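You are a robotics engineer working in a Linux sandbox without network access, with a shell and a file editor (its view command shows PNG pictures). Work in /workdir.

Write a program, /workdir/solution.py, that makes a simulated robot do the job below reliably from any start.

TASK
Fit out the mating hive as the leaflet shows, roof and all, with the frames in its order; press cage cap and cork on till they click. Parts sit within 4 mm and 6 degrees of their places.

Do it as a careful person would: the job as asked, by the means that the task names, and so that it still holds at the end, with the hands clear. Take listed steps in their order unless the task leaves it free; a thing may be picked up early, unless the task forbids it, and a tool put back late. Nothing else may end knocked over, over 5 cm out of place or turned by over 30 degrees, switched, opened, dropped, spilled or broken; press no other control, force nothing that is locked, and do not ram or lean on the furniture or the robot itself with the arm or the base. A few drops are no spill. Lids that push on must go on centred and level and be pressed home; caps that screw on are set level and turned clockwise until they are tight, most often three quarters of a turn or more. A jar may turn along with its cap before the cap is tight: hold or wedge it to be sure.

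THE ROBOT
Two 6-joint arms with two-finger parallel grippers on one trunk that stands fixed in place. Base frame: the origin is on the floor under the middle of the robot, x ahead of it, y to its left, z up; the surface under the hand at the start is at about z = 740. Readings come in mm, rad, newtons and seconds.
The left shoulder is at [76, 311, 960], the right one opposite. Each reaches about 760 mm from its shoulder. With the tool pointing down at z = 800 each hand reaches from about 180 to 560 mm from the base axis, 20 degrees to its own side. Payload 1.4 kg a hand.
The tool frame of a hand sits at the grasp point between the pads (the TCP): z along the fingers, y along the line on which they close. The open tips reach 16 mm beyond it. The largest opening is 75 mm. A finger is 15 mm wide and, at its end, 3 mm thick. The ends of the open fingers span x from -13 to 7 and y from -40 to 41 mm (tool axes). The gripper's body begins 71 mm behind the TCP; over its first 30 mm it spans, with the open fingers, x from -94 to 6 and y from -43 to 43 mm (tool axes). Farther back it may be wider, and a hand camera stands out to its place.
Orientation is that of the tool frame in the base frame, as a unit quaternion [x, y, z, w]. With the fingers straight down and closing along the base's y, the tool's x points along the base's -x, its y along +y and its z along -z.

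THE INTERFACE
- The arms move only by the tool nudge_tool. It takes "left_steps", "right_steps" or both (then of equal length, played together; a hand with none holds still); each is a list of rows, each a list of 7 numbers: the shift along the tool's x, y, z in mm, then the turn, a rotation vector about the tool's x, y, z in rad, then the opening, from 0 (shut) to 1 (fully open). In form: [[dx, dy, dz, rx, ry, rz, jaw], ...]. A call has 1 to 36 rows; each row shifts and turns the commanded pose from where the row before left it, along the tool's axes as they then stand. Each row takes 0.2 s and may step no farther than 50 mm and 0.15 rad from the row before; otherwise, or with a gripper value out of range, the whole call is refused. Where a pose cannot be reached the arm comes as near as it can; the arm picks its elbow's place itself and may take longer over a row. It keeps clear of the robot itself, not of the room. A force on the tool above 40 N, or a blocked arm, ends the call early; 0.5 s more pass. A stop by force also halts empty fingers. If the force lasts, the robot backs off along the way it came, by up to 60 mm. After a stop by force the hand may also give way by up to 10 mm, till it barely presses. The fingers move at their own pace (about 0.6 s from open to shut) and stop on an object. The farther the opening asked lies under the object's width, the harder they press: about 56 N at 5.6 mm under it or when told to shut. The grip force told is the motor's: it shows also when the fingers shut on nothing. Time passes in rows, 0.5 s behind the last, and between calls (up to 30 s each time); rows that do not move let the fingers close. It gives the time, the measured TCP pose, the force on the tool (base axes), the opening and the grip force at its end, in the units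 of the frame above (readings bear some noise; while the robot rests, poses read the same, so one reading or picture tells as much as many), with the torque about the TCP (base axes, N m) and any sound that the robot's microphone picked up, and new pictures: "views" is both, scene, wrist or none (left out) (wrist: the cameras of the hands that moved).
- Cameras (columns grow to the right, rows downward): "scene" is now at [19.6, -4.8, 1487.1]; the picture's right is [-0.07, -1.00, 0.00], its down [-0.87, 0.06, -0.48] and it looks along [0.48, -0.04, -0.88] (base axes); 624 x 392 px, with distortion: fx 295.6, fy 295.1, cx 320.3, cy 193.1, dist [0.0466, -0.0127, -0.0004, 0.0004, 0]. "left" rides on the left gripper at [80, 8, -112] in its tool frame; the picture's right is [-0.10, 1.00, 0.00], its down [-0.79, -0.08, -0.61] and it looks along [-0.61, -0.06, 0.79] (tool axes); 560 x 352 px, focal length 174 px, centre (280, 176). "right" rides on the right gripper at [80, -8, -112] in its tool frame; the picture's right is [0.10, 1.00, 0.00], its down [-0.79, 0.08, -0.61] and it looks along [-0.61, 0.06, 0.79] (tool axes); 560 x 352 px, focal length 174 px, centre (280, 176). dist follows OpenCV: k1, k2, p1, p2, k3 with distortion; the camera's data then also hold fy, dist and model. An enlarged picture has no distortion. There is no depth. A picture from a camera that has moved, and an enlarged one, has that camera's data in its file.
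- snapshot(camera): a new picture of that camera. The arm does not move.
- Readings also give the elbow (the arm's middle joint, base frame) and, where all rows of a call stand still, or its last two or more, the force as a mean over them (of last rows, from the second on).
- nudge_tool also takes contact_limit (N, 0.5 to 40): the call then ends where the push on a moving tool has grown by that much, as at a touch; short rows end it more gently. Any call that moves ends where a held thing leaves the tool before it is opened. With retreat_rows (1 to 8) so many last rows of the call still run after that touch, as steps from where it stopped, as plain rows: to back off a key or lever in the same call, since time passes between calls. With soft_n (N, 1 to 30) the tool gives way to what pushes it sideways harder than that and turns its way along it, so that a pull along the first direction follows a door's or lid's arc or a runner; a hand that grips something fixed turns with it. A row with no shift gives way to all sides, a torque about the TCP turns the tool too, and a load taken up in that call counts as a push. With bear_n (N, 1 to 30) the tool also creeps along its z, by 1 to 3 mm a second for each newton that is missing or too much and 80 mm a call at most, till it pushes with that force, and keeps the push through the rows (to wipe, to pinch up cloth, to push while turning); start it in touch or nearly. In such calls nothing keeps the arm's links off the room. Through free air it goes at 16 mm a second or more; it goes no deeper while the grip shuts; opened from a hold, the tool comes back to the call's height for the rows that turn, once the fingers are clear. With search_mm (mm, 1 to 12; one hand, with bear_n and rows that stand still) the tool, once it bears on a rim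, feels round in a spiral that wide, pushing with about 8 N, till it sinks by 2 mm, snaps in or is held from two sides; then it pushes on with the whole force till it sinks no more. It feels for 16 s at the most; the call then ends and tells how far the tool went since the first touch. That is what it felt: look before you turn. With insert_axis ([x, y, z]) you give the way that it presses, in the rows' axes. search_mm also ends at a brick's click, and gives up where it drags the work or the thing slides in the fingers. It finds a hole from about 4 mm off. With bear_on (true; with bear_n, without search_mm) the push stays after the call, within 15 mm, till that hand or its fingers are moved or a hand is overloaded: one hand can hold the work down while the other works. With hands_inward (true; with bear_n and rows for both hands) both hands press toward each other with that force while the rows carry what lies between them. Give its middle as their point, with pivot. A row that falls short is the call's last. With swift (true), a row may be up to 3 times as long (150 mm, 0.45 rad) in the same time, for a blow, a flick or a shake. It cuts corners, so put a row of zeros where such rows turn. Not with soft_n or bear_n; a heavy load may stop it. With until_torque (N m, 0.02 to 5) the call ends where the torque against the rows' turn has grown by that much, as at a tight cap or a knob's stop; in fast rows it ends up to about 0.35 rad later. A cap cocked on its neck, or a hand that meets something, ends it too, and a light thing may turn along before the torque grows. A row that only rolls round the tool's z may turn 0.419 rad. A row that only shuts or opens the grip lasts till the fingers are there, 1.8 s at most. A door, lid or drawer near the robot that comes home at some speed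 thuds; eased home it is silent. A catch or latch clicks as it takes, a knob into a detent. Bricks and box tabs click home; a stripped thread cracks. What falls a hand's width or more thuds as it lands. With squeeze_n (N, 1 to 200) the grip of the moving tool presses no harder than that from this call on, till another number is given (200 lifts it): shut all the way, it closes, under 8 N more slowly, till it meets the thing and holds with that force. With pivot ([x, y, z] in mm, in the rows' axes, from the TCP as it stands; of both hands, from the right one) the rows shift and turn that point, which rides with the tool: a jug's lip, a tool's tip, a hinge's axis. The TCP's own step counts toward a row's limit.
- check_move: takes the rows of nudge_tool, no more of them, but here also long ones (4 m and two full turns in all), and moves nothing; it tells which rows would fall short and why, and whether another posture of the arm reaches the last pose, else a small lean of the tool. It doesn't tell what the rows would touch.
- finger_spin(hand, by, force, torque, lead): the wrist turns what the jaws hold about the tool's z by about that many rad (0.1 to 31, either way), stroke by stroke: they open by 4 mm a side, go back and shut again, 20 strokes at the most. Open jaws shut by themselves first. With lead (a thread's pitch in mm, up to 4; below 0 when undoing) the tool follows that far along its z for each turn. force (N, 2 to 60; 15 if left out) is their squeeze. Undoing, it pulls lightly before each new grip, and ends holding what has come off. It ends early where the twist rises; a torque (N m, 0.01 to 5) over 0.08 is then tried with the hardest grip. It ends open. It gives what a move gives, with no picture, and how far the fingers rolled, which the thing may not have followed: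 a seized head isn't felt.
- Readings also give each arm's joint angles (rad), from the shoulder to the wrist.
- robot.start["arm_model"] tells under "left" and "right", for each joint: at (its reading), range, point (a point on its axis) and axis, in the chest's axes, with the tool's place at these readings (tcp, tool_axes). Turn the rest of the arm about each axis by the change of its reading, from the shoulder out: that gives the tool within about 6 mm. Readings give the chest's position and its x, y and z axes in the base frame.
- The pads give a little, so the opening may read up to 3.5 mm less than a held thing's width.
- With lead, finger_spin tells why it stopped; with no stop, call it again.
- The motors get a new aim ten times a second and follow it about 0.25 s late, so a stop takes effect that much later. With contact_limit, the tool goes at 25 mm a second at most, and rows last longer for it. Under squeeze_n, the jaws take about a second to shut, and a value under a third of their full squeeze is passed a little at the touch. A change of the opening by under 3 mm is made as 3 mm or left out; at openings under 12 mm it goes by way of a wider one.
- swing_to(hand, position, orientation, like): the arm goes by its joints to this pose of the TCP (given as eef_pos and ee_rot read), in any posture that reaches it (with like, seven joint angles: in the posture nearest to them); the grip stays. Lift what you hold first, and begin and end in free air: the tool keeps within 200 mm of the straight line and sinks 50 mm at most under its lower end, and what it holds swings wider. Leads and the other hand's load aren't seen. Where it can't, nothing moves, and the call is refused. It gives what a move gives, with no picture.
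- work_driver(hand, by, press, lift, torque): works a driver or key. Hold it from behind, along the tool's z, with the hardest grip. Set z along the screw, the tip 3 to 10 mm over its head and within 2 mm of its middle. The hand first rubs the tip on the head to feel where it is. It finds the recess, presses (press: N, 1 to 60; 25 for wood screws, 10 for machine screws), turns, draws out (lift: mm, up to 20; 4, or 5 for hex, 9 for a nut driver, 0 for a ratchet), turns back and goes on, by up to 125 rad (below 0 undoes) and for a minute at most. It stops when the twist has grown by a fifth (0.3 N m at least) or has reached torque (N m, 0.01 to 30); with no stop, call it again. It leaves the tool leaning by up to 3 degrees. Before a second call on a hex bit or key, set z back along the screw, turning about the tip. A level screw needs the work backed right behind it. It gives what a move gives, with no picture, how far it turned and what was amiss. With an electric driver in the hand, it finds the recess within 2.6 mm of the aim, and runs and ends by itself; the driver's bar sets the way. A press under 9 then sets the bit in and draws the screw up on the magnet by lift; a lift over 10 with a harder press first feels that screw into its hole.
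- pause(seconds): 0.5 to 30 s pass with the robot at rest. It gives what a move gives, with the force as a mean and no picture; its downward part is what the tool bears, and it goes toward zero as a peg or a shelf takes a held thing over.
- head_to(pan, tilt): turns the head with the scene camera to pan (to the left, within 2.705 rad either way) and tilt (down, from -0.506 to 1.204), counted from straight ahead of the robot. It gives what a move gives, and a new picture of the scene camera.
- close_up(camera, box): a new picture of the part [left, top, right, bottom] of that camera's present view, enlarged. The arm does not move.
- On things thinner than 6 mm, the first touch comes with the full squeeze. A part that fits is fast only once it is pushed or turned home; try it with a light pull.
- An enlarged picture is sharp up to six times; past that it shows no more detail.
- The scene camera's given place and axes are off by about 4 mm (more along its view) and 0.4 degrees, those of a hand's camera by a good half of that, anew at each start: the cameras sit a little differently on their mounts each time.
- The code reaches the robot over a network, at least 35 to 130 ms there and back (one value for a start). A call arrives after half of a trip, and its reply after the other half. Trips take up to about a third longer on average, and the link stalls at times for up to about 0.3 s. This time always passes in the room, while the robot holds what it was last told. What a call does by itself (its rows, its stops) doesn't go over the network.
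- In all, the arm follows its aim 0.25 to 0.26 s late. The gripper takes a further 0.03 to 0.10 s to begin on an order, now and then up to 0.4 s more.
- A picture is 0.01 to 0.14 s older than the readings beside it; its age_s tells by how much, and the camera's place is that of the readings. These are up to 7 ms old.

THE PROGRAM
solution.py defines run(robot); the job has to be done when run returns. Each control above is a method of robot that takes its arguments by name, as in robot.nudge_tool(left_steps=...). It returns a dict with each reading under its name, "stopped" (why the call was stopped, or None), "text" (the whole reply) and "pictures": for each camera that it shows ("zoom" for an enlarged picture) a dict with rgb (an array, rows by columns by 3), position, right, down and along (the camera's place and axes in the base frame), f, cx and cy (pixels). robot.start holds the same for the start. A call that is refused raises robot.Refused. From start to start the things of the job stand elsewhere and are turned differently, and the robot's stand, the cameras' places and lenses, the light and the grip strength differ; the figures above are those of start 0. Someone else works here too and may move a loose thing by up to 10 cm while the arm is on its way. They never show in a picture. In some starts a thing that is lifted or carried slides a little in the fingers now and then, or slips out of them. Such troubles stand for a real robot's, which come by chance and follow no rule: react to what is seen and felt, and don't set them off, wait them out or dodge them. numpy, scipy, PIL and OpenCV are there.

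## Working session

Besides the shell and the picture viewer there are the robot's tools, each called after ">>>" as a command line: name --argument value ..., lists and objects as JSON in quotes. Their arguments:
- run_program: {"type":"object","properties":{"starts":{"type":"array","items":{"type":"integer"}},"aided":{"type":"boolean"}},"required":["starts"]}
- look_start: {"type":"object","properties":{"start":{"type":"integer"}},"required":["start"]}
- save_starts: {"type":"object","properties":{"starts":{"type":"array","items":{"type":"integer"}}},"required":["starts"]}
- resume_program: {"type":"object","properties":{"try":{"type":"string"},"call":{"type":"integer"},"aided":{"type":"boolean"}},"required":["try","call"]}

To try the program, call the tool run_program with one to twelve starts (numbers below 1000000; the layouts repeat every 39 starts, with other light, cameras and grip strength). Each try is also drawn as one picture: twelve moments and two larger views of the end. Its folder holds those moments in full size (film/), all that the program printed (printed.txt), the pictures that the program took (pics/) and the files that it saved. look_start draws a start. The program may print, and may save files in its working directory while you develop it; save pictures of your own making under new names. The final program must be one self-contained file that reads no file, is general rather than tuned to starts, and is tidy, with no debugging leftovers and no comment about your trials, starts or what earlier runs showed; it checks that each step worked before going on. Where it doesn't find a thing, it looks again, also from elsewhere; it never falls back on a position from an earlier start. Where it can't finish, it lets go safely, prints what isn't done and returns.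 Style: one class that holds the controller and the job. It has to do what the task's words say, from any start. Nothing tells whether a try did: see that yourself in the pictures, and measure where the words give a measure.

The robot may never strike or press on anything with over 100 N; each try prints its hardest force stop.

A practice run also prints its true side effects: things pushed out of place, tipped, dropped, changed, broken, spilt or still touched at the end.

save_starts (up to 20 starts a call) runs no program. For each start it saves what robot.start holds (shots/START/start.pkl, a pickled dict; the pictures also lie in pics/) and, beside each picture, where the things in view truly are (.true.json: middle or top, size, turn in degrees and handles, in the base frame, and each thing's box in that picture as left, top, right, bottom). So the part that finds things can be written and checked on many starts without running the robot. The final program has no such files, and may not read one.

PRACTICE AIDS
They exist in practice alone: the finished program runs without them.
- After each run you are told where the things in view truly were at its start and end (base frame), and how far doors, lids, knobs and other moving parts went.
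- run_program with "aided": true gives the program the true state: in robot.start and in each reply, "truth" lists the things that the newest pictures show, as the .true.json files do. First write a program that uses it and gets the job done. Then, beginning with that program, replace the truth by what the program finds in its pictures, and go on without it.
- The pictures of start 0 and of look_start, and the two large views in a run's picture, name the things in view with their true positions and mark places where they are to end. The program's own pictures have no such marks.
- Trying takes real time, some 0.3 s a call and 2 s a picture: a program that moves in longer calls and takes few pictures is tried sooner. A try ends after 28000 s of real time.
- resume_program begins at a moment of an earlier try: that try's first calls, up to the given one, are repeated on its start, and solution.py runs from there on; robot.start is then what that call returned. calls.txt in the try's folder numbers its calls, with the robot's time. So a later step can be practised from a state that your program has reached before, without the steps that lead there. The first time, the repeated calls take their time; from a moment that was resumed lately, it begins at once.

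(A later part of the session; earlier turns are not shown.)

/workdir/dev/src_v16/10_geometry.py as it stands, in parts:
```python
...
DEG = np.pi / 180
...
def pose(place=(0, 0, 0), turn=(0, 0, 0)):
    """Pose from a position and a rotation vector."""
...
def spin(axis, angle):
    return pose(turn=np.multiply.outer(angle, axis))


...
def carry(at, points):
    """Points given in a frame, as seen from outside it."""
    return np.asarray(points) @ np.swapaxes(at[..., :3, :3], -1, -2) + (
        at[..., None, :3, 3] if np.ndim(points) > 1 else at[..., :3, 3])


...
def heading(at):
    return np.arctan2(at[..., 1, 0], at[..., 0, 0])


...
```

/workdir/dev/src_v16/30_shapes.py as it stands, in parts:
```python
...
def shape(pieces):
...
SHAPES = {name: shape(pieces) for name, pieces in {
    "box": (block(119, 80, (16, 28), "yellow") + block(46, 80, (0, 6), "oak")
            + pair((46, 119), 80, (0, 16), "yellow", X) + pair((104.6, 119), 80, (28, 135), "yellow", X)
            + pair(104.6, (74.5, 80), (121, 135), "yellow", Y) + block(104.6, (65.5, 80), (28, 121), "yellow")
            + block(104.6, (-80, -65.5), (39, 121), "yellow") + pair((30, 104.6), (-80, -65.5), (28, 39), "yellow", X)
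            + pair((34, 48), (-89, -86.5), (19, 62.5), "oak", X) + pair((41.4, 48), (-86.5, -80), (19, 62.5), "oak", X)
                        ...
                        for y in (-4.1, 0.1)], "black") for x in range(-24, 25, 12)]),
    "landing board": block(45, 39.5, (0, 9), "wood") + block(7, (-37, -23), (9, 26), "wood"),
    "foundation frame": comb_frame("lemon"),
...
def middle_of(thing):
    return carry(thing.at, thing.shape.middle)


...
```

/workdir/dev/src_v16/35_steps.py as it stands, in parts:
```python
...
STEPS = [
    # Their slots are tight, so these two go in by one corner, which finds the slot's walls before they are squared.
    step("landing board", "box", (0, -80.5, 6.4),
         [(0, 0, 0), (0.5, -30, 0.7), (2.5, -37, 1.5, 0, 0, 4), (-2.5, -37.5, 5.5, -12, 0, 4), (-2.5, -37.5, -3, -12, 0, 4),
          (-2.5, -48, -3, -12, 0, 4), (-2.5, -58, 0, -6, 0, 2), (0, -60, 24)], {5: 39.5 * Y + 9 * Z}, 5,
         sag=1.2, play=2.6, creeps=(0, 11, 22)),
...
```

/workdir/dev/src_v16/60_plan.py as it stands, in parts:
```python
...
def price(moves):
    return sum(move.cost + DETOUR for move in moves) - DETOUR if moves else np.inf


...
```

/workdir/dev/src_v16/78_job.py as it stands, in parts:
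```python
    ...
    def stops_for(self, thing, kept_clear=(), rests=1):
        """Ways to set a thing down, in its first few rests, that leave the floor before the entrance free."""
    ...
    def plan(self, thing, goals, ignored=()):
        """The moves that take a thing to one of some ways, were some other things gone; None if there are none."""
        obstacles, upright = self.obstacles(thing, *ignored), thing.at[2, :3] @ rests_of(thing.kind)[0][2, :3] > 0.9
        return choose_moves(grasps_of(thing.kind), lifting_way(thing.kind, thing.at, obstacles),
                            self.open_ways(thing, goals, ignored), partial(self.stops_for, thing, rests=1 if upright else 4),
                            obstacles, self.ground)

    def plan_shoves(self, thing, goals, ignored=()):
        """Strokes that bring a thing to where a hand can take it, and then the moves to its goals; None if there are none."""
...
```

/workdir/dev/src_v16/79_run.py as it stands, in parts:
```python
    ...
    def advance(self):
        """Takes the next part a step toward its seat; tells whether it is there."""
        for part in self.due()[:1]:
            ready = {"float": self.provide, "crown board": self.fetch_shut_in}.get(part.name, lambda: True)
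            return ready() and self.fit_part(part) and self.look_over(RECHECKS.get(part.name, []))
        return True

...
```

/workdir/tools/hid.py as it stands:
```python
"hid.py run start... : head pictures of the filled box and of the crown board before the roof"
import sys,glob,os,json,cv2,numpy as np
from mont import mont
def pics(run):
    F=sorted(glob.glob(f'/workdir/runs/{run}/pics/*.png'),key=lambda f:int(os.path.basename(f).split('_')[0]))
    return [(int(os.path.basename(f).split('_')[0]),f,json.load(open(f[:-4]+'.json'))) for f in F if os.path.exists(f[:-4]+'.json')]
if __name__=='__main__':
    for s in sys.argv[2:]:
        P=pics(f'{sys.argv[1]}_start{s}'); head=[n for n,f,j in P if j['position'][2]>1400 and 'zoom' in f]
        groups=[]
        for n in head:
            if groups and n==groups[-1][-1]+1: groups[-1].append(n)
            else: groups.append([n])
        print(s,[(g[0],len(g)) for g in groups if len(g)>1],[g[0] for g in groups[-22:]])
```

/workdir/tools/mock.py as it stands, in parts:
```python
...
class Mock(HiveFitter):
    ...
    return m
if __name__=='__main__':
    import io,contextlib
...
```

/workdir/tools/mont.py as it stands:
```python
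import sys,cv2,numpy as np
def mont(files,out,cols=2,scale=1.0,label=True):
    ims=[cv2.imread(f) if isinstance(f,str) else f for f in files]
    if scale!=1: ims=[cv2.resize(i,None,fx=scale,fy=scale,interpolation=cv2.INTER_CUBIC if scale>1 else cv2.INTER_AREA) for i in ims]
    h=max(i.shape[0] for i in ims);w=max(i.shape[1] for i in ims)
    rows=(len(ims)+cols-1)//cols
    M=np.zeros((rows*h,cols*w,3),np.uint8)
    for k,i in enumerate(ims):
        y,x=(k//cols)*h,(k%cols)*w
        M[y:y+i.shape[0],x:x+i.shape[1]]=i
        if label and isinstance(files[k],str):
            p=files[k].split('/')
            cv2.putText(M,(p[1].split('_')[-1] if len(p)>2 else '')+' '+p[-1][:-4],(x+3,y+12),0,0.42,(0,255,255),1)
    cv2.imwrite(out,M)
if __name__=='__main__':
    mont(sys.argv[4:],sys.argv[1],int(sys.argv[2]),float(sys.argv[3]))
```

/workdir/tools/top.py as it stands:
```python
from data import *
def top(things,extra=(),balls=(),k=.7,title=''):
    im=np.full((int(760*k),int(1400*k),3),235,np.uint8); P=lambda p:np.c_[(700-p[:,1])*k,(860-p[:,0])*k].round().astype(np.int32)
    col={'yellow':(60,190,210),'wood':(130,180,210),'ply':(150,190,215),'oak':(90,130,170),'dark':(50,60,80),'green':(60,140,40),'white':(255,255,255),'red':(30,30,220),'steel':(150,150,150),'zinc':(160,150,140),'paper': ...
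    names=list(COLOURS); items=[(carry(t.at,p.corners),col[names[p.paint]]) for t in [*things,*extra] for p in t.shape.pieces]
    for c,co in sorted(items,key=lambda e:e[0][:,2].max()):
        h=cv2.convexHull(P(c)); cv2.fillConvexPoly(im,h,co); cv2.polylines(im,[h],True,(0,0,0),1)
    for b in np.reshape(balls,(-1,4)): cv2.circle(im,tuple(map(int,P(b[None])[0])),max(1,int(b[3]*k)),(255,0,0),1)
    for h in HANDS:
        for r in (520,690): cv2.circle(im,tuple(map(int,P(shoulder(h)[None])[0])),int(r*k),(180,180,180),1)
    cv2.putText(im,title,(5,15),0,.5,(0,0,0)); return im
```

View /workdir/view/a.png

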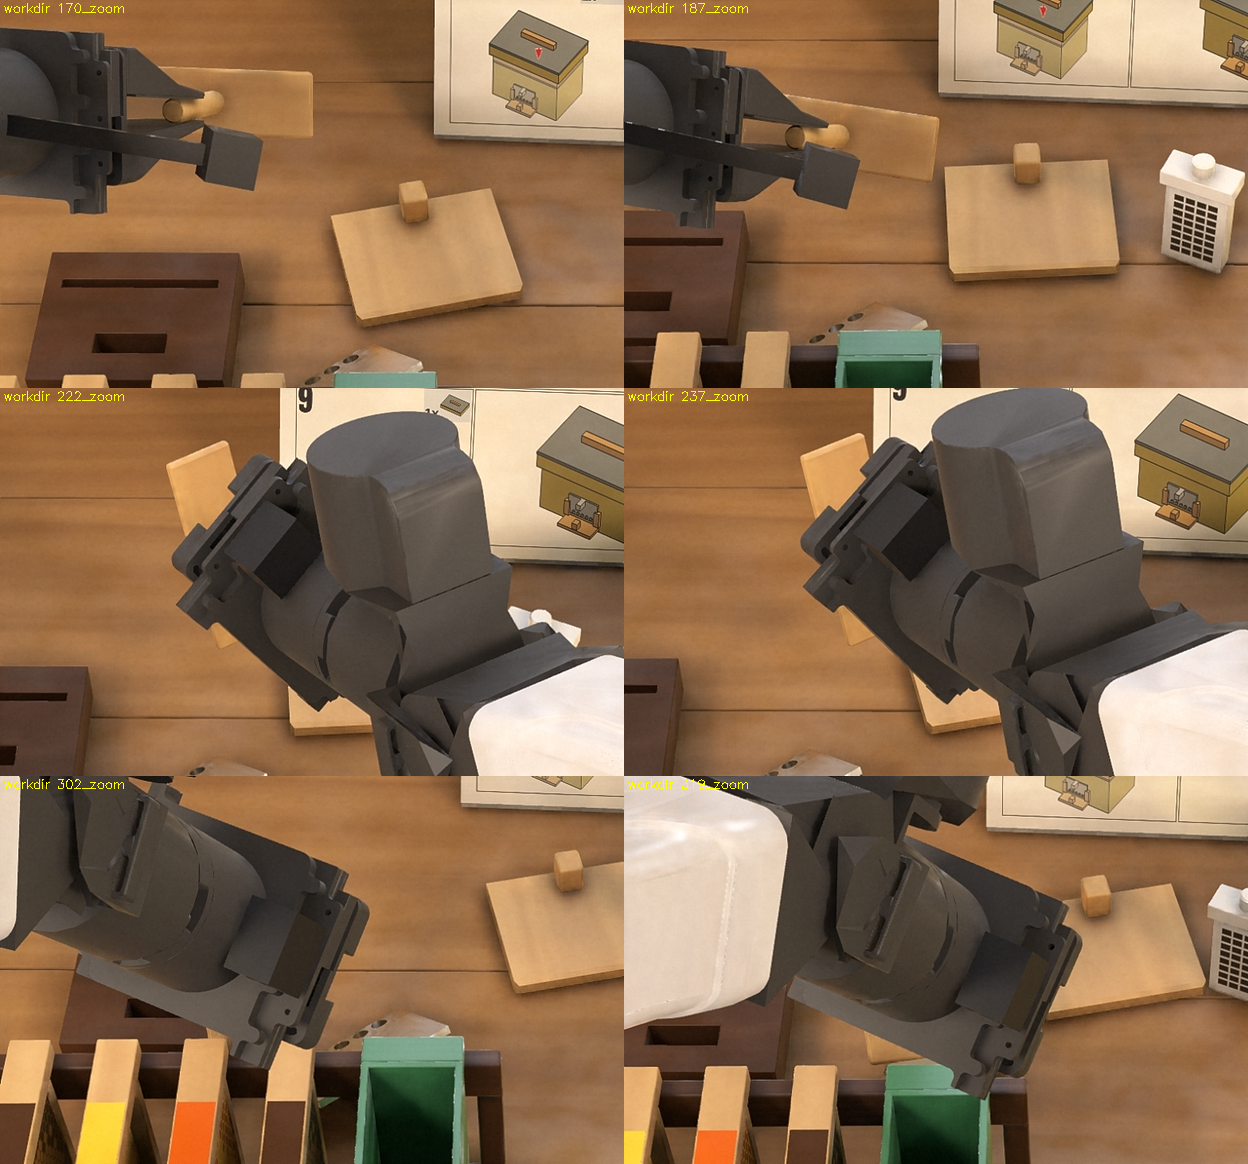

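```bash
cd /workdir/tools && export OMP_NUM_THREADS=1 && cat > m250.py <<'EOF'
from mock import *
from top import top
END={'box':(501,-151,-121),'landing board':(760,-8,103),'guard':(620,-555,-92),'float':(465,360,1),'crown board':(496,-656,-58),'cage':(733,-81,-25),'roof':(741,-474,-70),'cap':(553,-518,-30),'cork':(474,-476,-150)}
def put(t,x,y,a,true_heading=None):
    at=spin(Z,a*DEG-heading(t.at))@t.at; c=carry(at,t.shape.middle); t.at=pose((x-c[0],y-c[1],0))@at
def state(names=END,v=True):
    m=Mock(16,v)
    for n in names: put(m.things[n],*END[n])
    return m
if __name__=='__main__':
    m=Mock(16,True)
    for n,t in m.things.items(): print(n,middle_of(t).round(),round(heading(t.at)/DEG))
    m=state(); cv2.imwrite('../view/a.png',top(m.things.values(),k=.8,title='250 end'))
    lb,cage,box=(m.things[n] for n in('landing board','cage','box')); goals=[box.at@STEPS[0].way]
    def tell(f): return f and [('%s %s %s'%(a.hand,'rake' if a.raking else 'tip',carry(a.poses[-1],SHAPES[a.options.kind].middle)[:2].round()) if hasattr(a,'poses') else 'move %s %.0f'%(a.hand,a.cost)) for a in f]
    for ign in ([],[cage],[box],[cage,box]):
        t=time.time(); print([i.name for i in ign],'plan',tell(m.plan(lb,goals,ign)),'shoves',tell(m.plan_shoves(lb,goals,ign)),'%.0fs'%(time.time()-t),flush=True)
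    stops=m.stops_for(cage)
    for ign in ([],[lb],[box],[lb,box]):
        t=time.time(); print('cage',[i.name for i in ign],'plan',tell(m.plan(cage,stops,ign)),'shoves',tell(m.plan_shoves(cage,stops,ign)),'%.0fs'%(time.time()-t),flush=True)
EOF
timeout 570 python3 m250.py
```

```text
box [ 568. -132.  808.] -93
landing board [761.  62. 753.] 104
guard [651. 102. 746.] -51
foundation frame [516. 203. 797.] -89
brood frame [517. 123. 797.] -89
second brood frame [515. 243. 797.] -89
honey frame [517. 163. 797.] -89
feeder [518.  68. 797.] -89
float [421. -74. 782.] -20
crown board [ 477. -472.  755.] -94
cage [733. -81. 776.] -25
roof [ 686. -485.  773.] -85
cap [ 497. -314.  746.] -39
cork [ 437. -300.  752.] -146
rack [517. 153. 787.] -89
parts block [700. 210. 752.] -90
leaflet [1021. -157.  819.] -93
[] plan None shoves None 31s
['cage'] plan None shoves ['left rake [742. -68.]', 'right rake [746. -94.]', 'right rake [ 708. -130.]', 'right rake [ 676. -173.]', 'move right 11', 'move right 5'] 3s
['box'] plan None shoves None 3s
['cage', 'box'] plan None shoves ['right rake [663. -40.]', 'left rake [584. -60.]', 'move right 7', 'move right 3'] 2s
cage [] plan None shoves None 15s
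cage ['landing board'] plan None shoves None 0s
cage ['box'] plan None shoves ['right tip [738. -84.]', 'move right 18'] 0s
cage ['landing board', 'box'] plan None shoves ['right tip [738. -84.]', 'move right 18'] 0s
```

View /workdir/view/a.png

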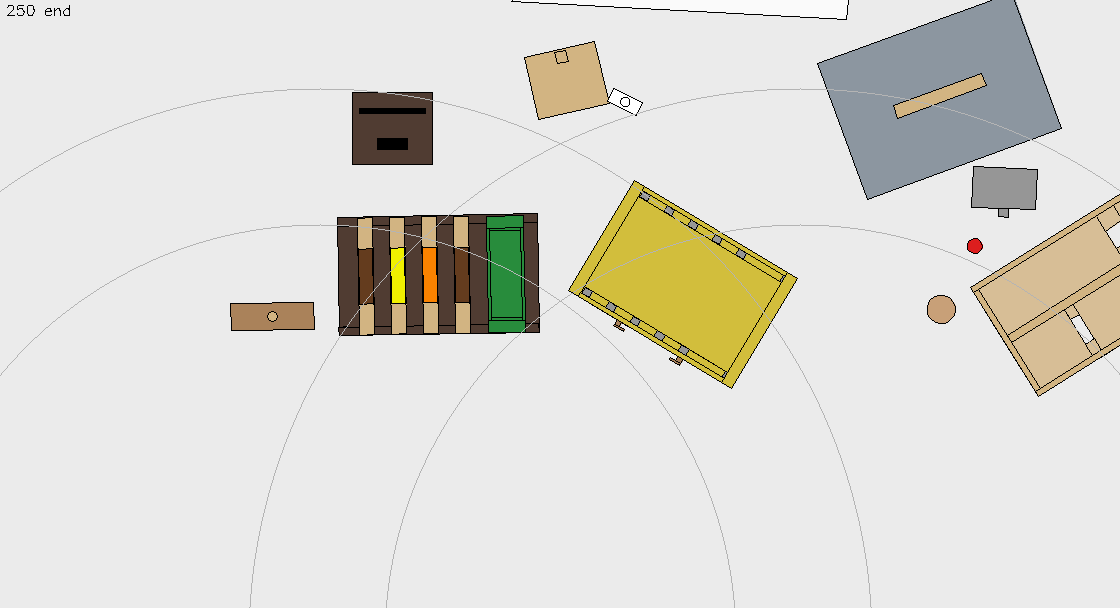

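```bash
cd /workdir/tools && export OMP_NUM_THREADS=1 && cat > m250b.py <<'EOF'
from m250 import *
depth=[0]
def trace(name,fmt):
    orig=getattr(Mock,name)
    def f(s,*a,**k):
        t=time.time(); print('  '*depth[0]+name,fmt(*a),flush=True); depth[0]+=1
        try: r=orig(s,*a,**k)
        finally: depth[0]-=1
        print('  '*depth[0]+'->',(len(r) if isinstance(r,list) else r),'%.0fs'%(time.time()-t),flush=True); return r
    setattr(Mock,name,f)
N=lambda L:[t.name[:6] for t in L]
def traces():
    trace('unblock',lambda t,g,m,st:(t.name,len(g),price(m),N(st)))
    trace('clear_away',lambda t,k,st:(t.name,len(k),N(st)))
    trace('slide_aside',lambda t,g,l,st:(t.name,N(l),N(st)))
    trace('move_box',lambda st,stay,f=():(st.route[-1][:2,3].round(),N(st.blockers),N(stay),N(f)))
    trace('make_room',lambda t:t.name)
if __name__=='__main__':
    traces(); m=state()
    for k in range(int(sys.argv[1])):
        try:
            if m.advance(): break
        except RuntimeError as e: print('TROUBLE',e)
EOF
timeout 570 python3 m250b.py 4 2>&1 | cut -c1-170
```

```text
unblock ('landing board', 1, inf, ['box'])
  clear_away ('cage', 36, ['box', 'landin'])
    unblock ('cage', 97, inf, ['box', 'landin'])
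      slide_aside ('cage', ['feeder'], ['box', 'landin'])
      -> False 0s
    -> False 16s
  -> False 17s
  slide_aside ('landing board', ['cage', 'feeder'], ['box'])
  -> False 3s
-> False 57s
make_room landing board
TROUBLE no hand can bring the landing board to its place
unblock ('landing board', 1, inf, ['box'])
  clear_away ('cage', 36, ['box', 'landin'])
    unblock ('cage', 97, inf, ['box', 'landin'])
      slide_aside ('cage', ['feeder'], ['box', 'landin'])
      -> False 0s
    -> False 1s
  -> False 1s
  slide_aside ('landing board', ['cage', 'feeder'], ['box'])
  -> False 3s
-> False 11s
make_room landing board
  move_box (array([ 505., -153.]), [], [], ['landin', 'cage'])
    clear_away ('landing board', 3, [])
      unblock ('landing board', 46, inf, [])
        clear_away ('cage', 18, ['landin'])
          unblock ('cage', 98, inf, ['landin'])
            clear_away ('box', 9, ['landin', 'cage'])
            -> False 6s
            slide_aside ('cage', ['feeder'], ['landin'])
     slide box ['landing board', 'cage'] [ 505. -153.] -> [ 505. -273.] -109 7 []
   drag(box)
            -> True 10s
          -> True 18s
        -> True 18s
      -> True 46s
    -> True 47s
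  -> True 47s
-> None 55s
unblock ('landing board', 1, inf, ['box'])
  clear_away ('cage', 26, ['box', 'landin'])
    unblock ('cage', 94, inf, ['box', 'landin'])
   shove(cage,r20,14)
    -> True 0s
  -> True 1s
-> True 7s
unblock ('landing board', 1, inf, ['box'])
   rake(landi,l20,7)
   sweep(l 1.0)
-> True 3s
```

```bash
cd /workdir/tools && cat > near.py <<'EOF'
"near.py run first_pic last_pic : list pictures with call numbers"
from hid import *
run=sys.argv[1]; C=[l.split() for l in open(f'/workdir/runs/{run}/calls.txt')]
P=[p for p in pics(run) if p[0]>0]; N=[c for c in C if c[3] in('snapshot','close_up','head_to')]
for (n,f,j),c in zip(P,N):
    if int(sys.argv[2])<=n<=int(sys.argv[3]): print(c[0],c[1],os.path.basename(f)[:-4],'H' if j['position'][2]>1400 else np.round(j['position']).astype(int),end=' | ')
print()
EOF
python3 near.py 043_start253 20 135; python3 near.py 043_start253 900 962; python3 near.py 043_start257 590 680; python3 near.py 043_start261 470 700
```

```text
17 47.6 020_right [ 437 -490  966] | 18 48.0 021_zoom [ 437 -490  966] | 21 86.6 025_left [450 341 861] | 36 104.1 043_left [493 352 865] | 37 104.3 044_zoom H | 39 122.8 047_left [489 254 857] | 43 126.9 051_zoom [501 252 835] | 56 147.2 067_left [339 540 846] | 69 161.7 081_left [308 537 856] | 71 178.1 084_left [383 193 879] | 85 194.8 099_left [429 187 872] | 86 195.0 100_zoom H | 88 212.5 103_left [388 194 820] | 100 231.9 116_scene H | 101 232.0 117_zoom H | 102 232.1 118_zoom H | 103 232.2 119_zoom H | 104 232.4 120_zoom H | 105 232.5 121_zoom H | 106 232.6 122_zoom H | 108 251.1 125_left [536 355 880] | 118 263.2 135_left [536 363 882] | 
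856 1271.9 901_right [ 509 -413  952] | 858 1273.7 903_zoom [ 511 -406  928] | 867 1287.9 912_right [ 289 -115  934] | 878 1300.1 924_right [ 276 -115  957] | 881 1312.0 927_left [248 -90 922] | 883 1313.7 929_zoom [264 -88 910] | 902 1342.2 948_scene H | 903 1342.3 949_zoom H | 904 1342.4 950_zoom H | 905 1342.5 951_zoom H | 906 1342.6 952_zoom H | 907 1342.8 953_zoom H | 908 1342.9 954_zoom H | 910 1353.5 956_right [ 377 -186  946] | 911 1353.8 957_zoom [ 377 -186  946] | 913 1363.2 959_zoom H | 915 1371.0 961_left [265 -88 959] | 
559 818.0 597_zoom [410 168 977] | 560 818.0 598_zoom H | 566 823.6 604_zoom [410 166 974] | 567 823.6 605_zoom H | 571 827.3 609_zoom [410 165 973] | 572 827.3 610_zoom H | 582 836.8 620_zoom [407 168 971] | 583 836.9 621_zoom H | 589 842.5 627_zoom [410 171 972] | 590 842.6 628_zoom H | 601 859.5 640_left [ 196  288 1028] | 612 873.8 651_left [175 289 970] | 614 878.2 653_scene H | 615 878.3 654_zoom H | 616 878.4 655_zoom H | 617 878.4 656_zoom H | 618 878.5 657_zoom H | 619 878.5 658_zoom H | 620 878.6 659_zoom H | 622 883.7 661_left [211 286 980] | 625 886.7 664_zoom [216 285 954] | 635 903.3 674_left [ 412  144 1067] | 636 903.4 675_zoom H | 640 908.0 679_zoom [ 413  145 1054] | 641 908.1 680_zoom H | 
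435 790.6 470_zoom H | 440 797.6 476_zoom [ 396   64 1021] | 441 797.8 477_zoom H | 444 802.8 480_zoom [ 395   64 1025] | 445 802.9 481_zoom H | 456 820.8 492_zoom [ 391   68 1023] | 457 820.9 493_zoom H | 459 824.8 495_zoom [ 391   68 1022] | 460 824.9 496_zoom H | 469 845.6 506_left [287 282 989] | 480 862.8 517_left [286 286 972] | 481 862.9 518_zoom H | 489 878.2 526_left [287 286 972] | 490 878.4 527_zoom H | 499 893.5 537_left [265 285 932] | 500 894.0 538_zoom [265 285 932] | 501 894.1 539_zoom H | 507 907.0 545_scene H | 508 907.2 546_zoom H | 509 907.3 547_zoom H | 510 907.4 548_zoom H | 511 907.5 549_zoom H | 512 907.6 550_zoom H | 513 907.8 551_zoom H | 515 918.3 553_left [ 238  343 1046] | 516 918.7 554_zoom [ 238  343 1046] | 518 948.1 556_left [ 327  200 1056] | 519 948.5 557_zoom [ 327  200 1056] | 521 982.8 560_left [ 302  415 1088] | 522 983.2 561_zoom [ 302  415 1088] | 524 1016.5 563_left [370 529 990] | 525 1016.9 564_zoom [370 529 990] | 527 1051.5 567_left [ 430  227 1025] | 528 1051.9 568_zoom [ 430  227 1025] | 531 1080.6 571_right [ 394 -475 1013] | 532 1080.9 572_zoom [ 394 -475 1013] | 534 1105.4 574_right [ 496 -402 1005] | 535 1105.8 575_zoom [ 496 -402 1005] | 538 1126.6 579_left [ 348  424 1104] | 539 1127.0 580_zoom [ 349  424 1104] | 541 1153.8 582_left [ 474  216 1048] | 542 1154.2 583_zoom [ 475  216 1048] | 544 1186.9 586_left [ 466  302 1089] | 545 1187.3 587_zoom [ 466  302 1089] | 548 1220.3 590_right [ 413 -474 1058] | 549 1220.7 591_zoom [ 413 -474 1059] | 551 1235.7 593_right [ 475 -409 1076] | 552 1236.1 594_zoom [ 475 -409 1076] | 554 1251.5 597_right [ 280 -429 1027] | 555 1251.8 598_zoom [ 279 -428 1027] | 557 1268.4 600_right [ 171   35 1040] | 558 1268.9 601_zoom [ 171   35 1040] | 564 1279.5 607_scene H | 565 1279.6 608_zoom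 H | 566 1279.8 609_zoom H | 567 1279.9 610_zoom H | 568 1280.0 611_zoom H | 569 1280.2 612_zoom H | 570 1280.3 613_zoom H | 572 1291.0 615_left [ 296  324 1034] | 573 1291.5 616_zoom [ 297  323 1034] | 575 1321.3 618_left [ 423  481 1025] | 576 1321.8 619_zoom [ 423  481 1025] | 578 1356.0 622_left [ 504  235 1046] | 579 1356.3 623_zoom [ 504  235 1046] | 581 1392.9 625_left [ 293  191 1094] | 582 1393.3 626_zoom [ 293  191 1094] | 584 1429.5 629_left [ 502  417 1074] | 585 1430.0 630_zoom [ 503  417 1075] | 588 1461.9 633_right [ 379 -377 1043] | 589 1462.2 634_zoom [ 379 -377 1043] | 592 1495.9 637_left [ 333  277 1058] | 594 1497.8 639_zoom [ 334  275 1038] | 602 1511.6 648_left [ 373   81 1032] | 603 1511.8 649_zoom H | 607 1516.7 653_zoom [ 376   81 1018] | 608 1516.9 654_zoom H | 612 1520.9 658_zoom [ 375   82 1012] | 613 1521.1 659_zoom H | 620 1529.7 666_zoom [375  82 930] | 621 1529.9 667_zoom H | 625 1533.9 671_zoom [375  82 927] | 626 1534.1 672_zoom H | 632 1540.0 678_zoom [375  80 927] | 633 1540.1 679_zoom H | 649 1557.7 695_zoom [347 101 949] | 650 1557.8 696_zoom H | 652 1562.5 698_left [233 405 937] | 
```

```bash
cd /workdir/tools && python3 - <<'EOF'
from hid import *
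R='/workdir/runs/043_start'
mont([R+'261/pics/'+n+'.png' for n in '496_zoom 506_left 518_zoom 527_zoom 537_left 539_zoom 545_scene 639_zoom'.split()],'../view/a.png',2)
mont([R+'253/pics/'+n+'.png' for n in '100_zoom 103_left 116_scene 929_zoom 957_zoom 959_zoom'.split()],'../view/b.png',2)
EOF
sed -n '86,100p;883,902p' ../runs/043_start253/calls.txt | tr '\n' ';'
```

```text
86 195.0 s close_up;87 212.4 s nudge_tool;88 212.5 s snapshot;89 215.2 s nudge_tool;90 216.2 s nudge_tool;91 218.1 s nudge_tool;92 219.1 s nudge_tool;93 220.3 s nudge_tool;94 221.2 s swing_to;95 222.0 s swing_to;96 222.8 s swing_to;97 223.8 s nudge_tool;98 226.2 s nudge_tool;99 231.8 s nudge_tool;100 231.9 s snapshot;883 1313.7 s close_up;884 1314.8 s nudge_tool;885 1315.9 s nudge_tool;886 1316.9 s nudge_tool;887 1318.5 s nudge_tool;888 1319.5 s nudge_tool;889 1321.0 s nudge_tool;890 1322.4 s nudge_tool;891 1323.4 s nudge_tool;892 1324.4 s nudge_tool;893 1325.7 s nudge_tool;894 1327.3 s nudge_tool;895 1330.1 s nudge_tool;896 1330.9 s swing_to;897 1331.7 s swing_to;898 1332.5 s swing_to;899 1333.8 s nudge_tool;900 1335.8 s nudge_tool;901 1342.0 s nudge_tool;902 1342.2 s snapshot;
```

View /workdir/view/a.png

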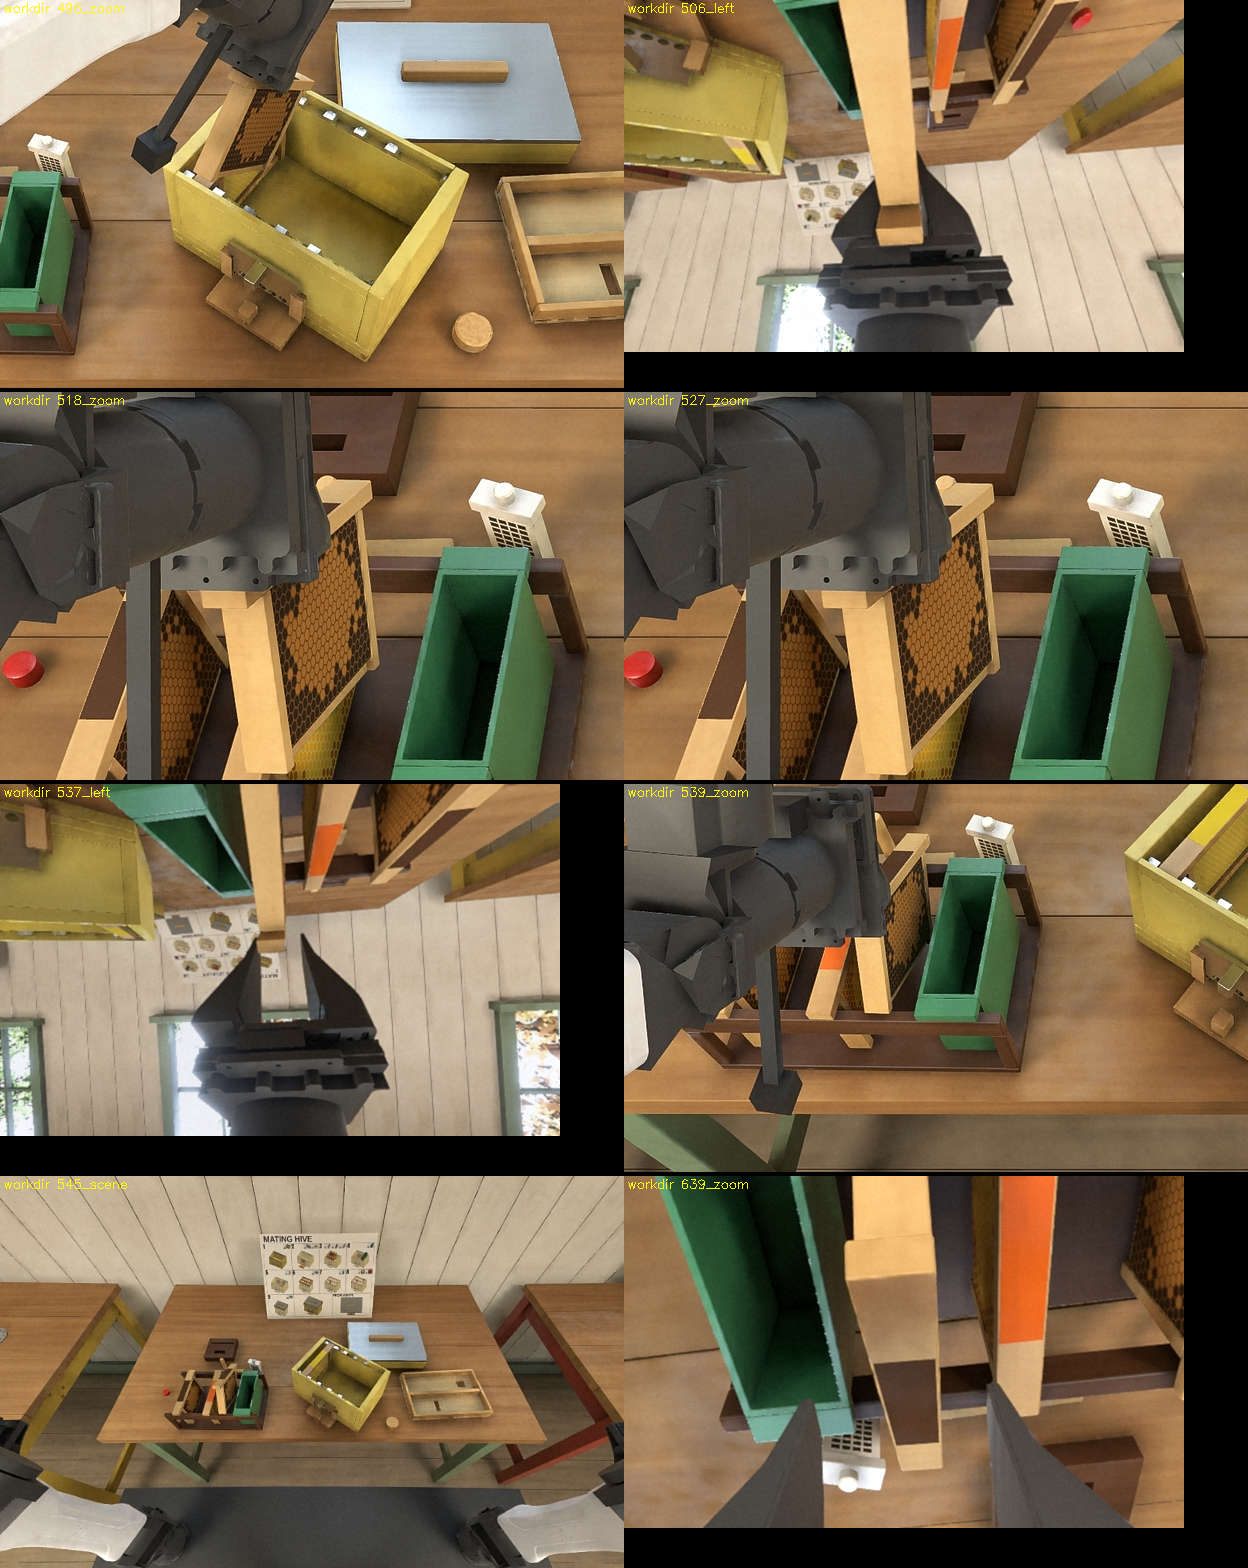

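View /workdir/view/b.png

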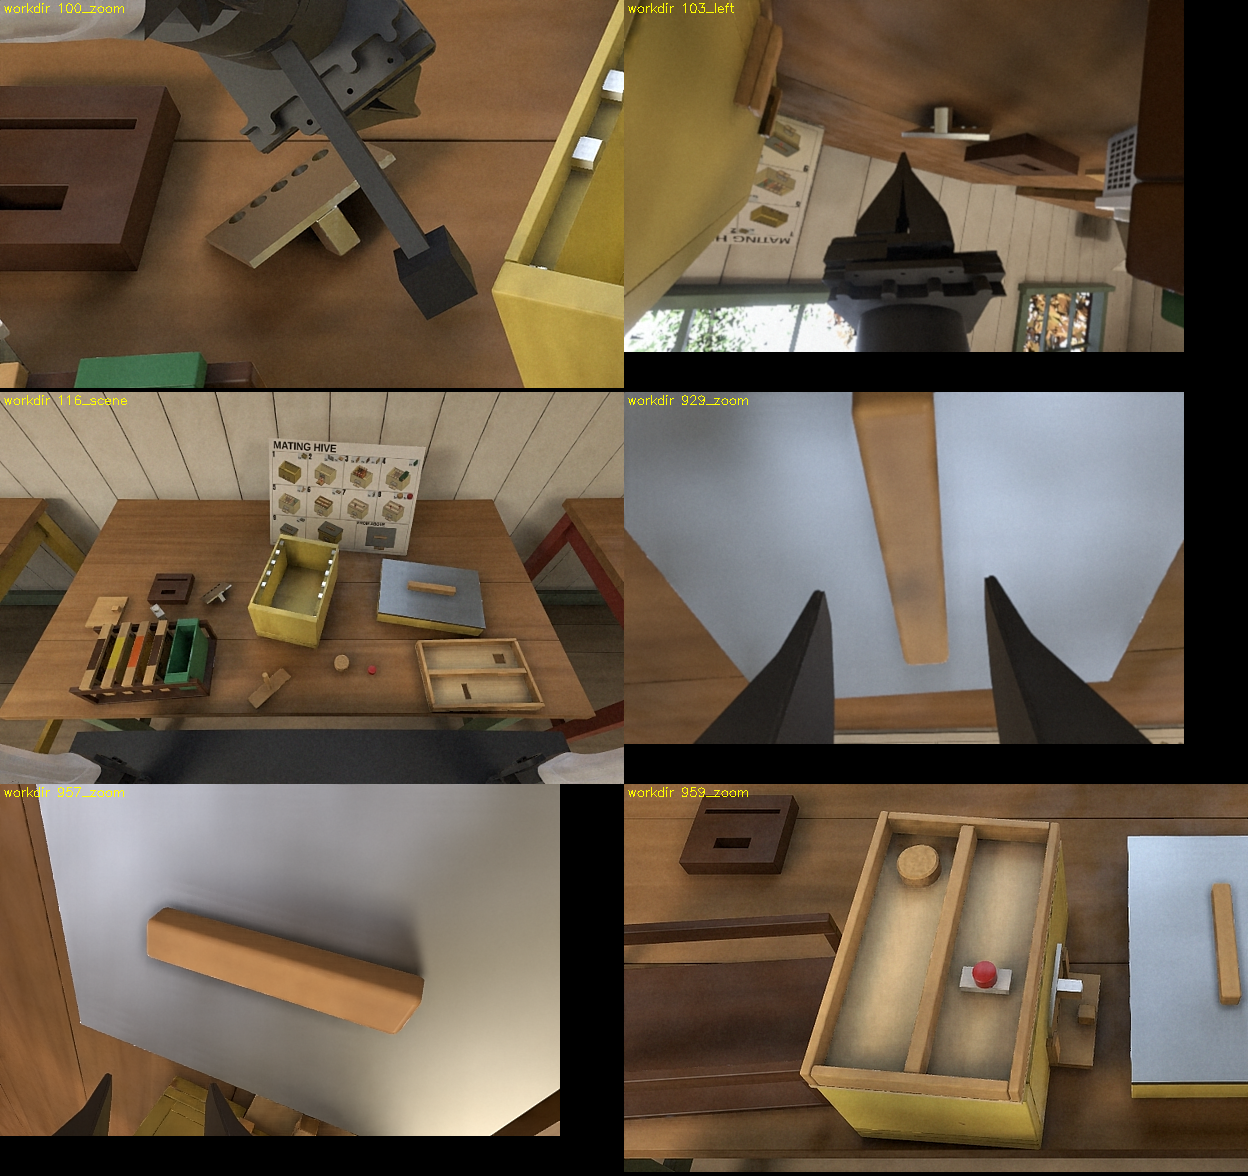

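```bash
cd /workdir/tools && export OMP_NUM_THREADS=1
cat > m250c.py <<'EOF'
from m250 import *
def tell(f): return f and [('%s%s %s'%(a.hand[0],'rake' if a.raking else 'tip',carry(a.poses[-1],SHAPES[a.options.kind].middle)[:2].round()) if hasattr(a,'poses') else 'move %s %.0f'%(a.hand[0],a.cost)) for a in f]
if __name__=='__main__':
  for seed in range(12):
    r=np.random.default_rng(seed); m=state(); lb,cage,box=(m.things[n] for n in('landing board','cage','box')); d=r.normal(size=3)*[5,4,1]
    for t,n in ((lb,'landing board'),(cage,'cage')): put(t,*(np.array(END[n])+d+r.normal(size=3)*[1.5,1.5,4]))
    t=time.time(); goals=[box.at@STEPS[0].way]; stops=m.stops_for(cage)
    print(seed,d.round(),'LB',tell(m.plan_shoves(lb,goals,[box])),'CAGE',tell(m.plan(cage,stops,[box]) or m.plan_shoves(cage,stops,[box])),'%.0fs'%(time.time()-t),flush=True)
EOF
timeout 570 python3 m250c.py | cut -c1-220
```

```text
0 [ 1. -1.  1.] LB None CAGE None 51s
1 [2. 3. 0.] LB None CAGE None 50s
2 [ 1. -2. -0.] LB ['rrake [761.  -8.]', 'rrake [768. -30.]', 'rrake [735. -10.]', 'rrake [669. -54.]', 'move r 12'] CAGE ['rtip [738. -85.]', 'move r 18'] 48s
3 [ 10. -10.   0.] LB None CAGE None 50s
4 [-3. -1.  2.] LB None CAGE ['move r 21'] 35s
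5 [-4. -5. -0.] LB ['rrake [660. -44.]', 'move r 14', 'move r 3'] CAGE ['move r 20'] 35s
6 [ 5.  7. -3.] LB None CAGE None 47s
7 [ 0.  1. -0.] LB ['rrake [695. -22.]', 'rrake [631. -84.]', 'move r 12'] CAGE ['rtip [738. -81.]', 'move r 18'] 48s
8 [-9. -5. -1.] LB ['rrake [643. -35.]', 'move r 10', 'move r 3'] CAGE ['move r 19'] 33s
9 [-4.  1. -2.] LB ['rrake [658. -31.]', 'move r 16', 'move r 3'] CAGE ['move r 26'] 34s
10 [-6. -3. -1.] LB ['rrake [735. -10.]', 'rrake [633. -49.]', 'move r 10', 'move r 3'] CAGE ['rtip [733. -86.]', 'move r 18'] 48s
11 [0. 5. 1.] LB None CAGE None 49s
```

```bash
cd /workdir/tools && export OMP_NUM_THREADS=1; cat ../runs/038_start235/printed.txt | cut -c1-160 | tail -14; grep -E "DRAG|SHOVE|shoved|STOP|RESULT|SURVEY" ../runs/038_start235/log.txt | cut -c1-110 | tail -60; ls ../runs/038_start235/state*; sed -n '/^def solve/,/^def /p' ../src/20_arm.py; grep -n "LIMITS\|RANGE" ../src/20_arm.py | head
```

```text
Trouble: the left arm doesn't reach.
Trouble: the cage is gone.
Trouble: the left arm doesn't reach.
Trouble: the right arm doesn't reach.
Trouble: the cap doesn't click.
Trouble: the cap doesn't click.
Trouble: the cap doesn't click.
Trouble: the left arm doesn't reach.
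Trouble: the left arm doesn't reach.
Trouble: the left arm doesn't reach.
Trouble: the left arm doesn't reach.
Trouble: the left arm doesn't reach.
Trouble: the left arm doesn't reach.
Not fitted: cap, roof.
1032|2082 SHOVE cage left rake [0 -10 1] [5]
1075|2154   shoved [5 -6 0] [11]
1075|2154 DRAG box [0 60 0 0 0 -12]
1097|2192 DRAG rack [0 -40 0 0 0 0]
1116|2228 STOP cap [510 480 740]
1145|2277 SHOVE landing board right rake [-50 -24 0] [-53]
1197|2356   shoved [-42 -10 0] [-17]
1197|2356 STOP crown board [450 -340 740]
1223|2413 STOP crown board [450 -340 740]
1257|2473 STOP crown board [450 -340 740]
1286|2531 STOP crown board [450 -340 740]
1317|2587 SHOVE landing board right rake [6 -32 0] [-37]
1367|2670   shoved [5 -31 0] [-24]
1367|2670 SHOVE landing board right rake [-19 8 0] [-11]
1415|2744   shoved [-34 9 0] [-4]
1415|2744 SHOVE roof right  [36 -7 0] [19]
1434|2773   shoved [25 -2 0] [9]
1434|2773 SHOVE roof right  [-4 -36 0] [14]
1451|2798   shoved [2 -38 0] [10]
1542|2920 RESULT landing board True [0.6 -0.8 0] [0 0 0.3]
1542|2920 SHOVE guard left  [26 -8 0] [-13]
1557|2948   shoved [-2 -11 0] [10]
1557|2948 SHOVE guard left  [17 17 0] [-19]
1573|2975   shoved [17 16 0] [-18]
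1573|2975 STOP guard [441 520 744]
1683|3117 RESULT guard True [0.4 -0.6 0] [0 0 0.3]
1744|3182 RESULT foundation frame True [0 1.7 0] [0 0 -0.1]
1799|3244 RESULT brood frame True [0 -0.4 0] [0 0 -0.4]
1847|3297 RESULT second brood frame True [-1.1 -0.9 0] [0 0 -0.4]
1912|3368 RESULT honey frame True [-0.4 1.9 0] [0 0 -0.5]
1965|3429 RESULT feeder True [-0.1 1.3 0] [0 0 0]
1965|3429 SHOVE roof right rake [-21 -66 0] [1]
2014|3507   shoved [-20 -27 0] [10]
2014|3507 SHOVE cage left rake [-31 -77 1] [-22]
2066|3591   shoved [-29 -73 0] [-10]
2066|3591 SHOVE cage left rake [-11 22 1] [18]
2110|3658   shoved [-15 23 0] [1]
2190|3748 RESULT float False [-1.8 -2.6 0] [0 0 0]
2228|3789 RESULT float True [-1.6 -0.2 0] [0 0 0.1]
2230|3795 RESULT foundation frame True [0.1 1.6 0] [0 0 -0.3]
2231|3795 RESULT brood frame True [-0.1 -0.6 0] [0 0 -0.6]
2232|3795 RESULT second brood frame True [-1.2 -0.8 0] [0 0 -0.6]
2233|3795 RESULT honey frame True [-0.2 1.4 0] [0 0 -0.7]
2234|3795 RESULT feeder True [0.5 -0.6 0] [0 0 -0.4]
2278|3846 RESULT crown board True [0.2 1 0] [0 0 0]
2280|3853 RESULT crown board True [0.3 0.9 0] [0 0 0.2]
2280|3853 DRAG rack [-20 20 0 0 0 0]
2298|3897 STOP cage [428 508 746]
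2330|3947 STOP cage [470 500 740]
2404|4046 RESULT cage True [-0.6 0.1 0] [0 0 -0.4]
2404|4046 DRAG rack [20 -20 0 0 0 0]
2463|4122 RESULT cork True [0 0 0] [0 0 0]
2571|4250 SURVEY
2579|4250 RESULT cage True [0 0.9 0] [0 0 0.2]
2626|4311 SURVEY
2634|4311 RESULT cage True [-0.7 0.7 0] [0 0 0.7]
2707|4402 SURVEY
2715|4402 RESULT cage True [-1 0.8 0] [0 0 -0.4]
2786|4491 SURVEY
2794|4491 RESULT cage True [-0.4 0.5 0] [0 0 -0.4]
../runs/038_start235/state0.pkl
../runs/038_start235/state1004.pkl
../runs/038_start235/state1016.pkl
../runs/038_start235/state1032.pkl
../runs/038_start235/state1075.pkl
../runs/038_start235/state1097.pkl
../runs/038_start235/state1116.pkl
../runs/038_start235/state1145.pkl
../runs/038_start235/state1197.pkl
../runs/038_start235/state1223.pkl
../runs/038_start235/state123.pkl
../runs/038_start235/state1257.pkl
../runs/038_start235/state1286.pkl
../runs/038_start235/state1317.pkl
../runs/038_start235/state1367.pkl
../runs/038_start235/state138.pkl
../runs/038_start235/state1415.pkl
../runs/038_start235/state1434.pkl
../runs/038_start235/state1451.pkl
../runs/038_start235/state1542.pkl
../runs/038_start235/state1557.pkl
../runs/038_start235/state1573.pkl
../runs/038_start235/state1601.pkl
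../runs/038_start235/state1683.pkl
../runs/038_start235/state1744.pkl
../runs/038_start235/state1799.pkl
../runs/038_start235/state181.pkl
../runs/038_start235/state1847.pkl
../runs/038_start235/state1912.pkl
../runs/038_start235/state1965.pkl
../runs/038_start235/state2014.pkl
../runs/038_start235/state2066.pkl
../runs/038_start235/state2110.pkl
../runs/038_start235/state2190.pkl
../runs/038_start235/state223.pkl
../runs/038_start235/state2234.pkl
../runs/038_start235/state2280.pkl
../runs/038_start235/state2298.pkl
../runs/038_start235/state2330.pkl
../runs/038_start235/state2357.pkl
../runs/038_start235/state2404.pkl
../runs/038_start235/state241.pkl
../runs/038_start235/state2423.pkl
../runs/038_start235/state2463.pkl
../runs/038_start235/state2579.pkl
../runs/038_start235/state2634.pkl
../runs/038_start235/state27.pkl
../runs/038_start235/state270.pkl
../runs/038_start235/state2715.pkl
../runs/038_start235/state2794.pkl
../runs/038_start235/state2858.pkl
../runs/038_start235/state292.pkl
../runs/038_start235/state320.pkl
../runs/038_start235/state375.pkl
../runs/038_start235/state427.pkl
../runs/038_start235/state44.pkl
../runs/038_start235/state446.pkl
../runs/038_start235/state479.pkl
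../runs/038_start235/state499.pkl
../runs/038_start235/state525.pkl
../runs/038_start235/state590.pkl
../runs/038_start235/state60.pkl
../runs/038_start235/state607.pkl
../runs/038_start235/state622.pkl
../runs/038_start235/state651.pkl
../runs/038_start235/state681.pkl
../runs/038_start235/state727.pkl
../runs/038_start235/state76.pkl
../runs/038_start235/state768.pkl
../runs/038_start235/state811.pkl
../runs/038_start235/state855.pkl
../runs/038_start235/state901.pkl
../runs/038_start235/state954.pkl
def solve(hand, at):
    """Joint angles for a tool pose, and the room (rad) they leave to the nearest limit; below 0 if out of reach."""
    axes = at[..., :3, :3]
    wrist = at[..., :3, 3] - axes @ WRIST_TO_TCP - shoulder(hand)
    yaw = np.arctan2(wrist[..., 1], wrist[..., 0])
    cos, sin = np.cos(yaw)[..., None], np.sin(yaw)[..., None]
    ahead, aside = cos * axes[..., 0, :] + sin * axes[..., 1, :], cos * axes[..., 1, :] - sin * axes[..., 0, :]
    slope = np.arctan2(axes[..., 2, 2], ahead[..., 2])
    out = np.hypot(wrist[..., 0], wrist[..., 1]) - 20 - WRIST_LINK * np.cos(slope)
    up = wrist[..., 2] - WRIST_LINK * np.sin(slope)
    stretch = (out ** 2 + up ** 2 - UPPER_ARM ** 2 - FOREARM ** 2) / (2 * UPPER_ARM * FOREARM)
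    bend = np.arccos(stretch.clip(-1, 1))
    upper = np.arctan2(up, out) + np.arctan2(FOREARM * np.sin(bend), UPPER_ARM + FOREARM * np.cos(bend))
    q = np.stack([yaw, np.pi / 2 - upper, bend + ELBOW_CRANK, wrap(upper - bend - ELBOW_CRANK - slope),
                  np.arcsin(aside[..., 2].clip(-1, 1)), np.arctan2(aside[..., 0], aside[..., 1])], -1)
    return q, np.minimum(np.minimum(q - JOINT_LOW, JOINT_HIGH - q).min(-1), 1.2 * (1 - stretch))


def joint_twists(hand, q):
```

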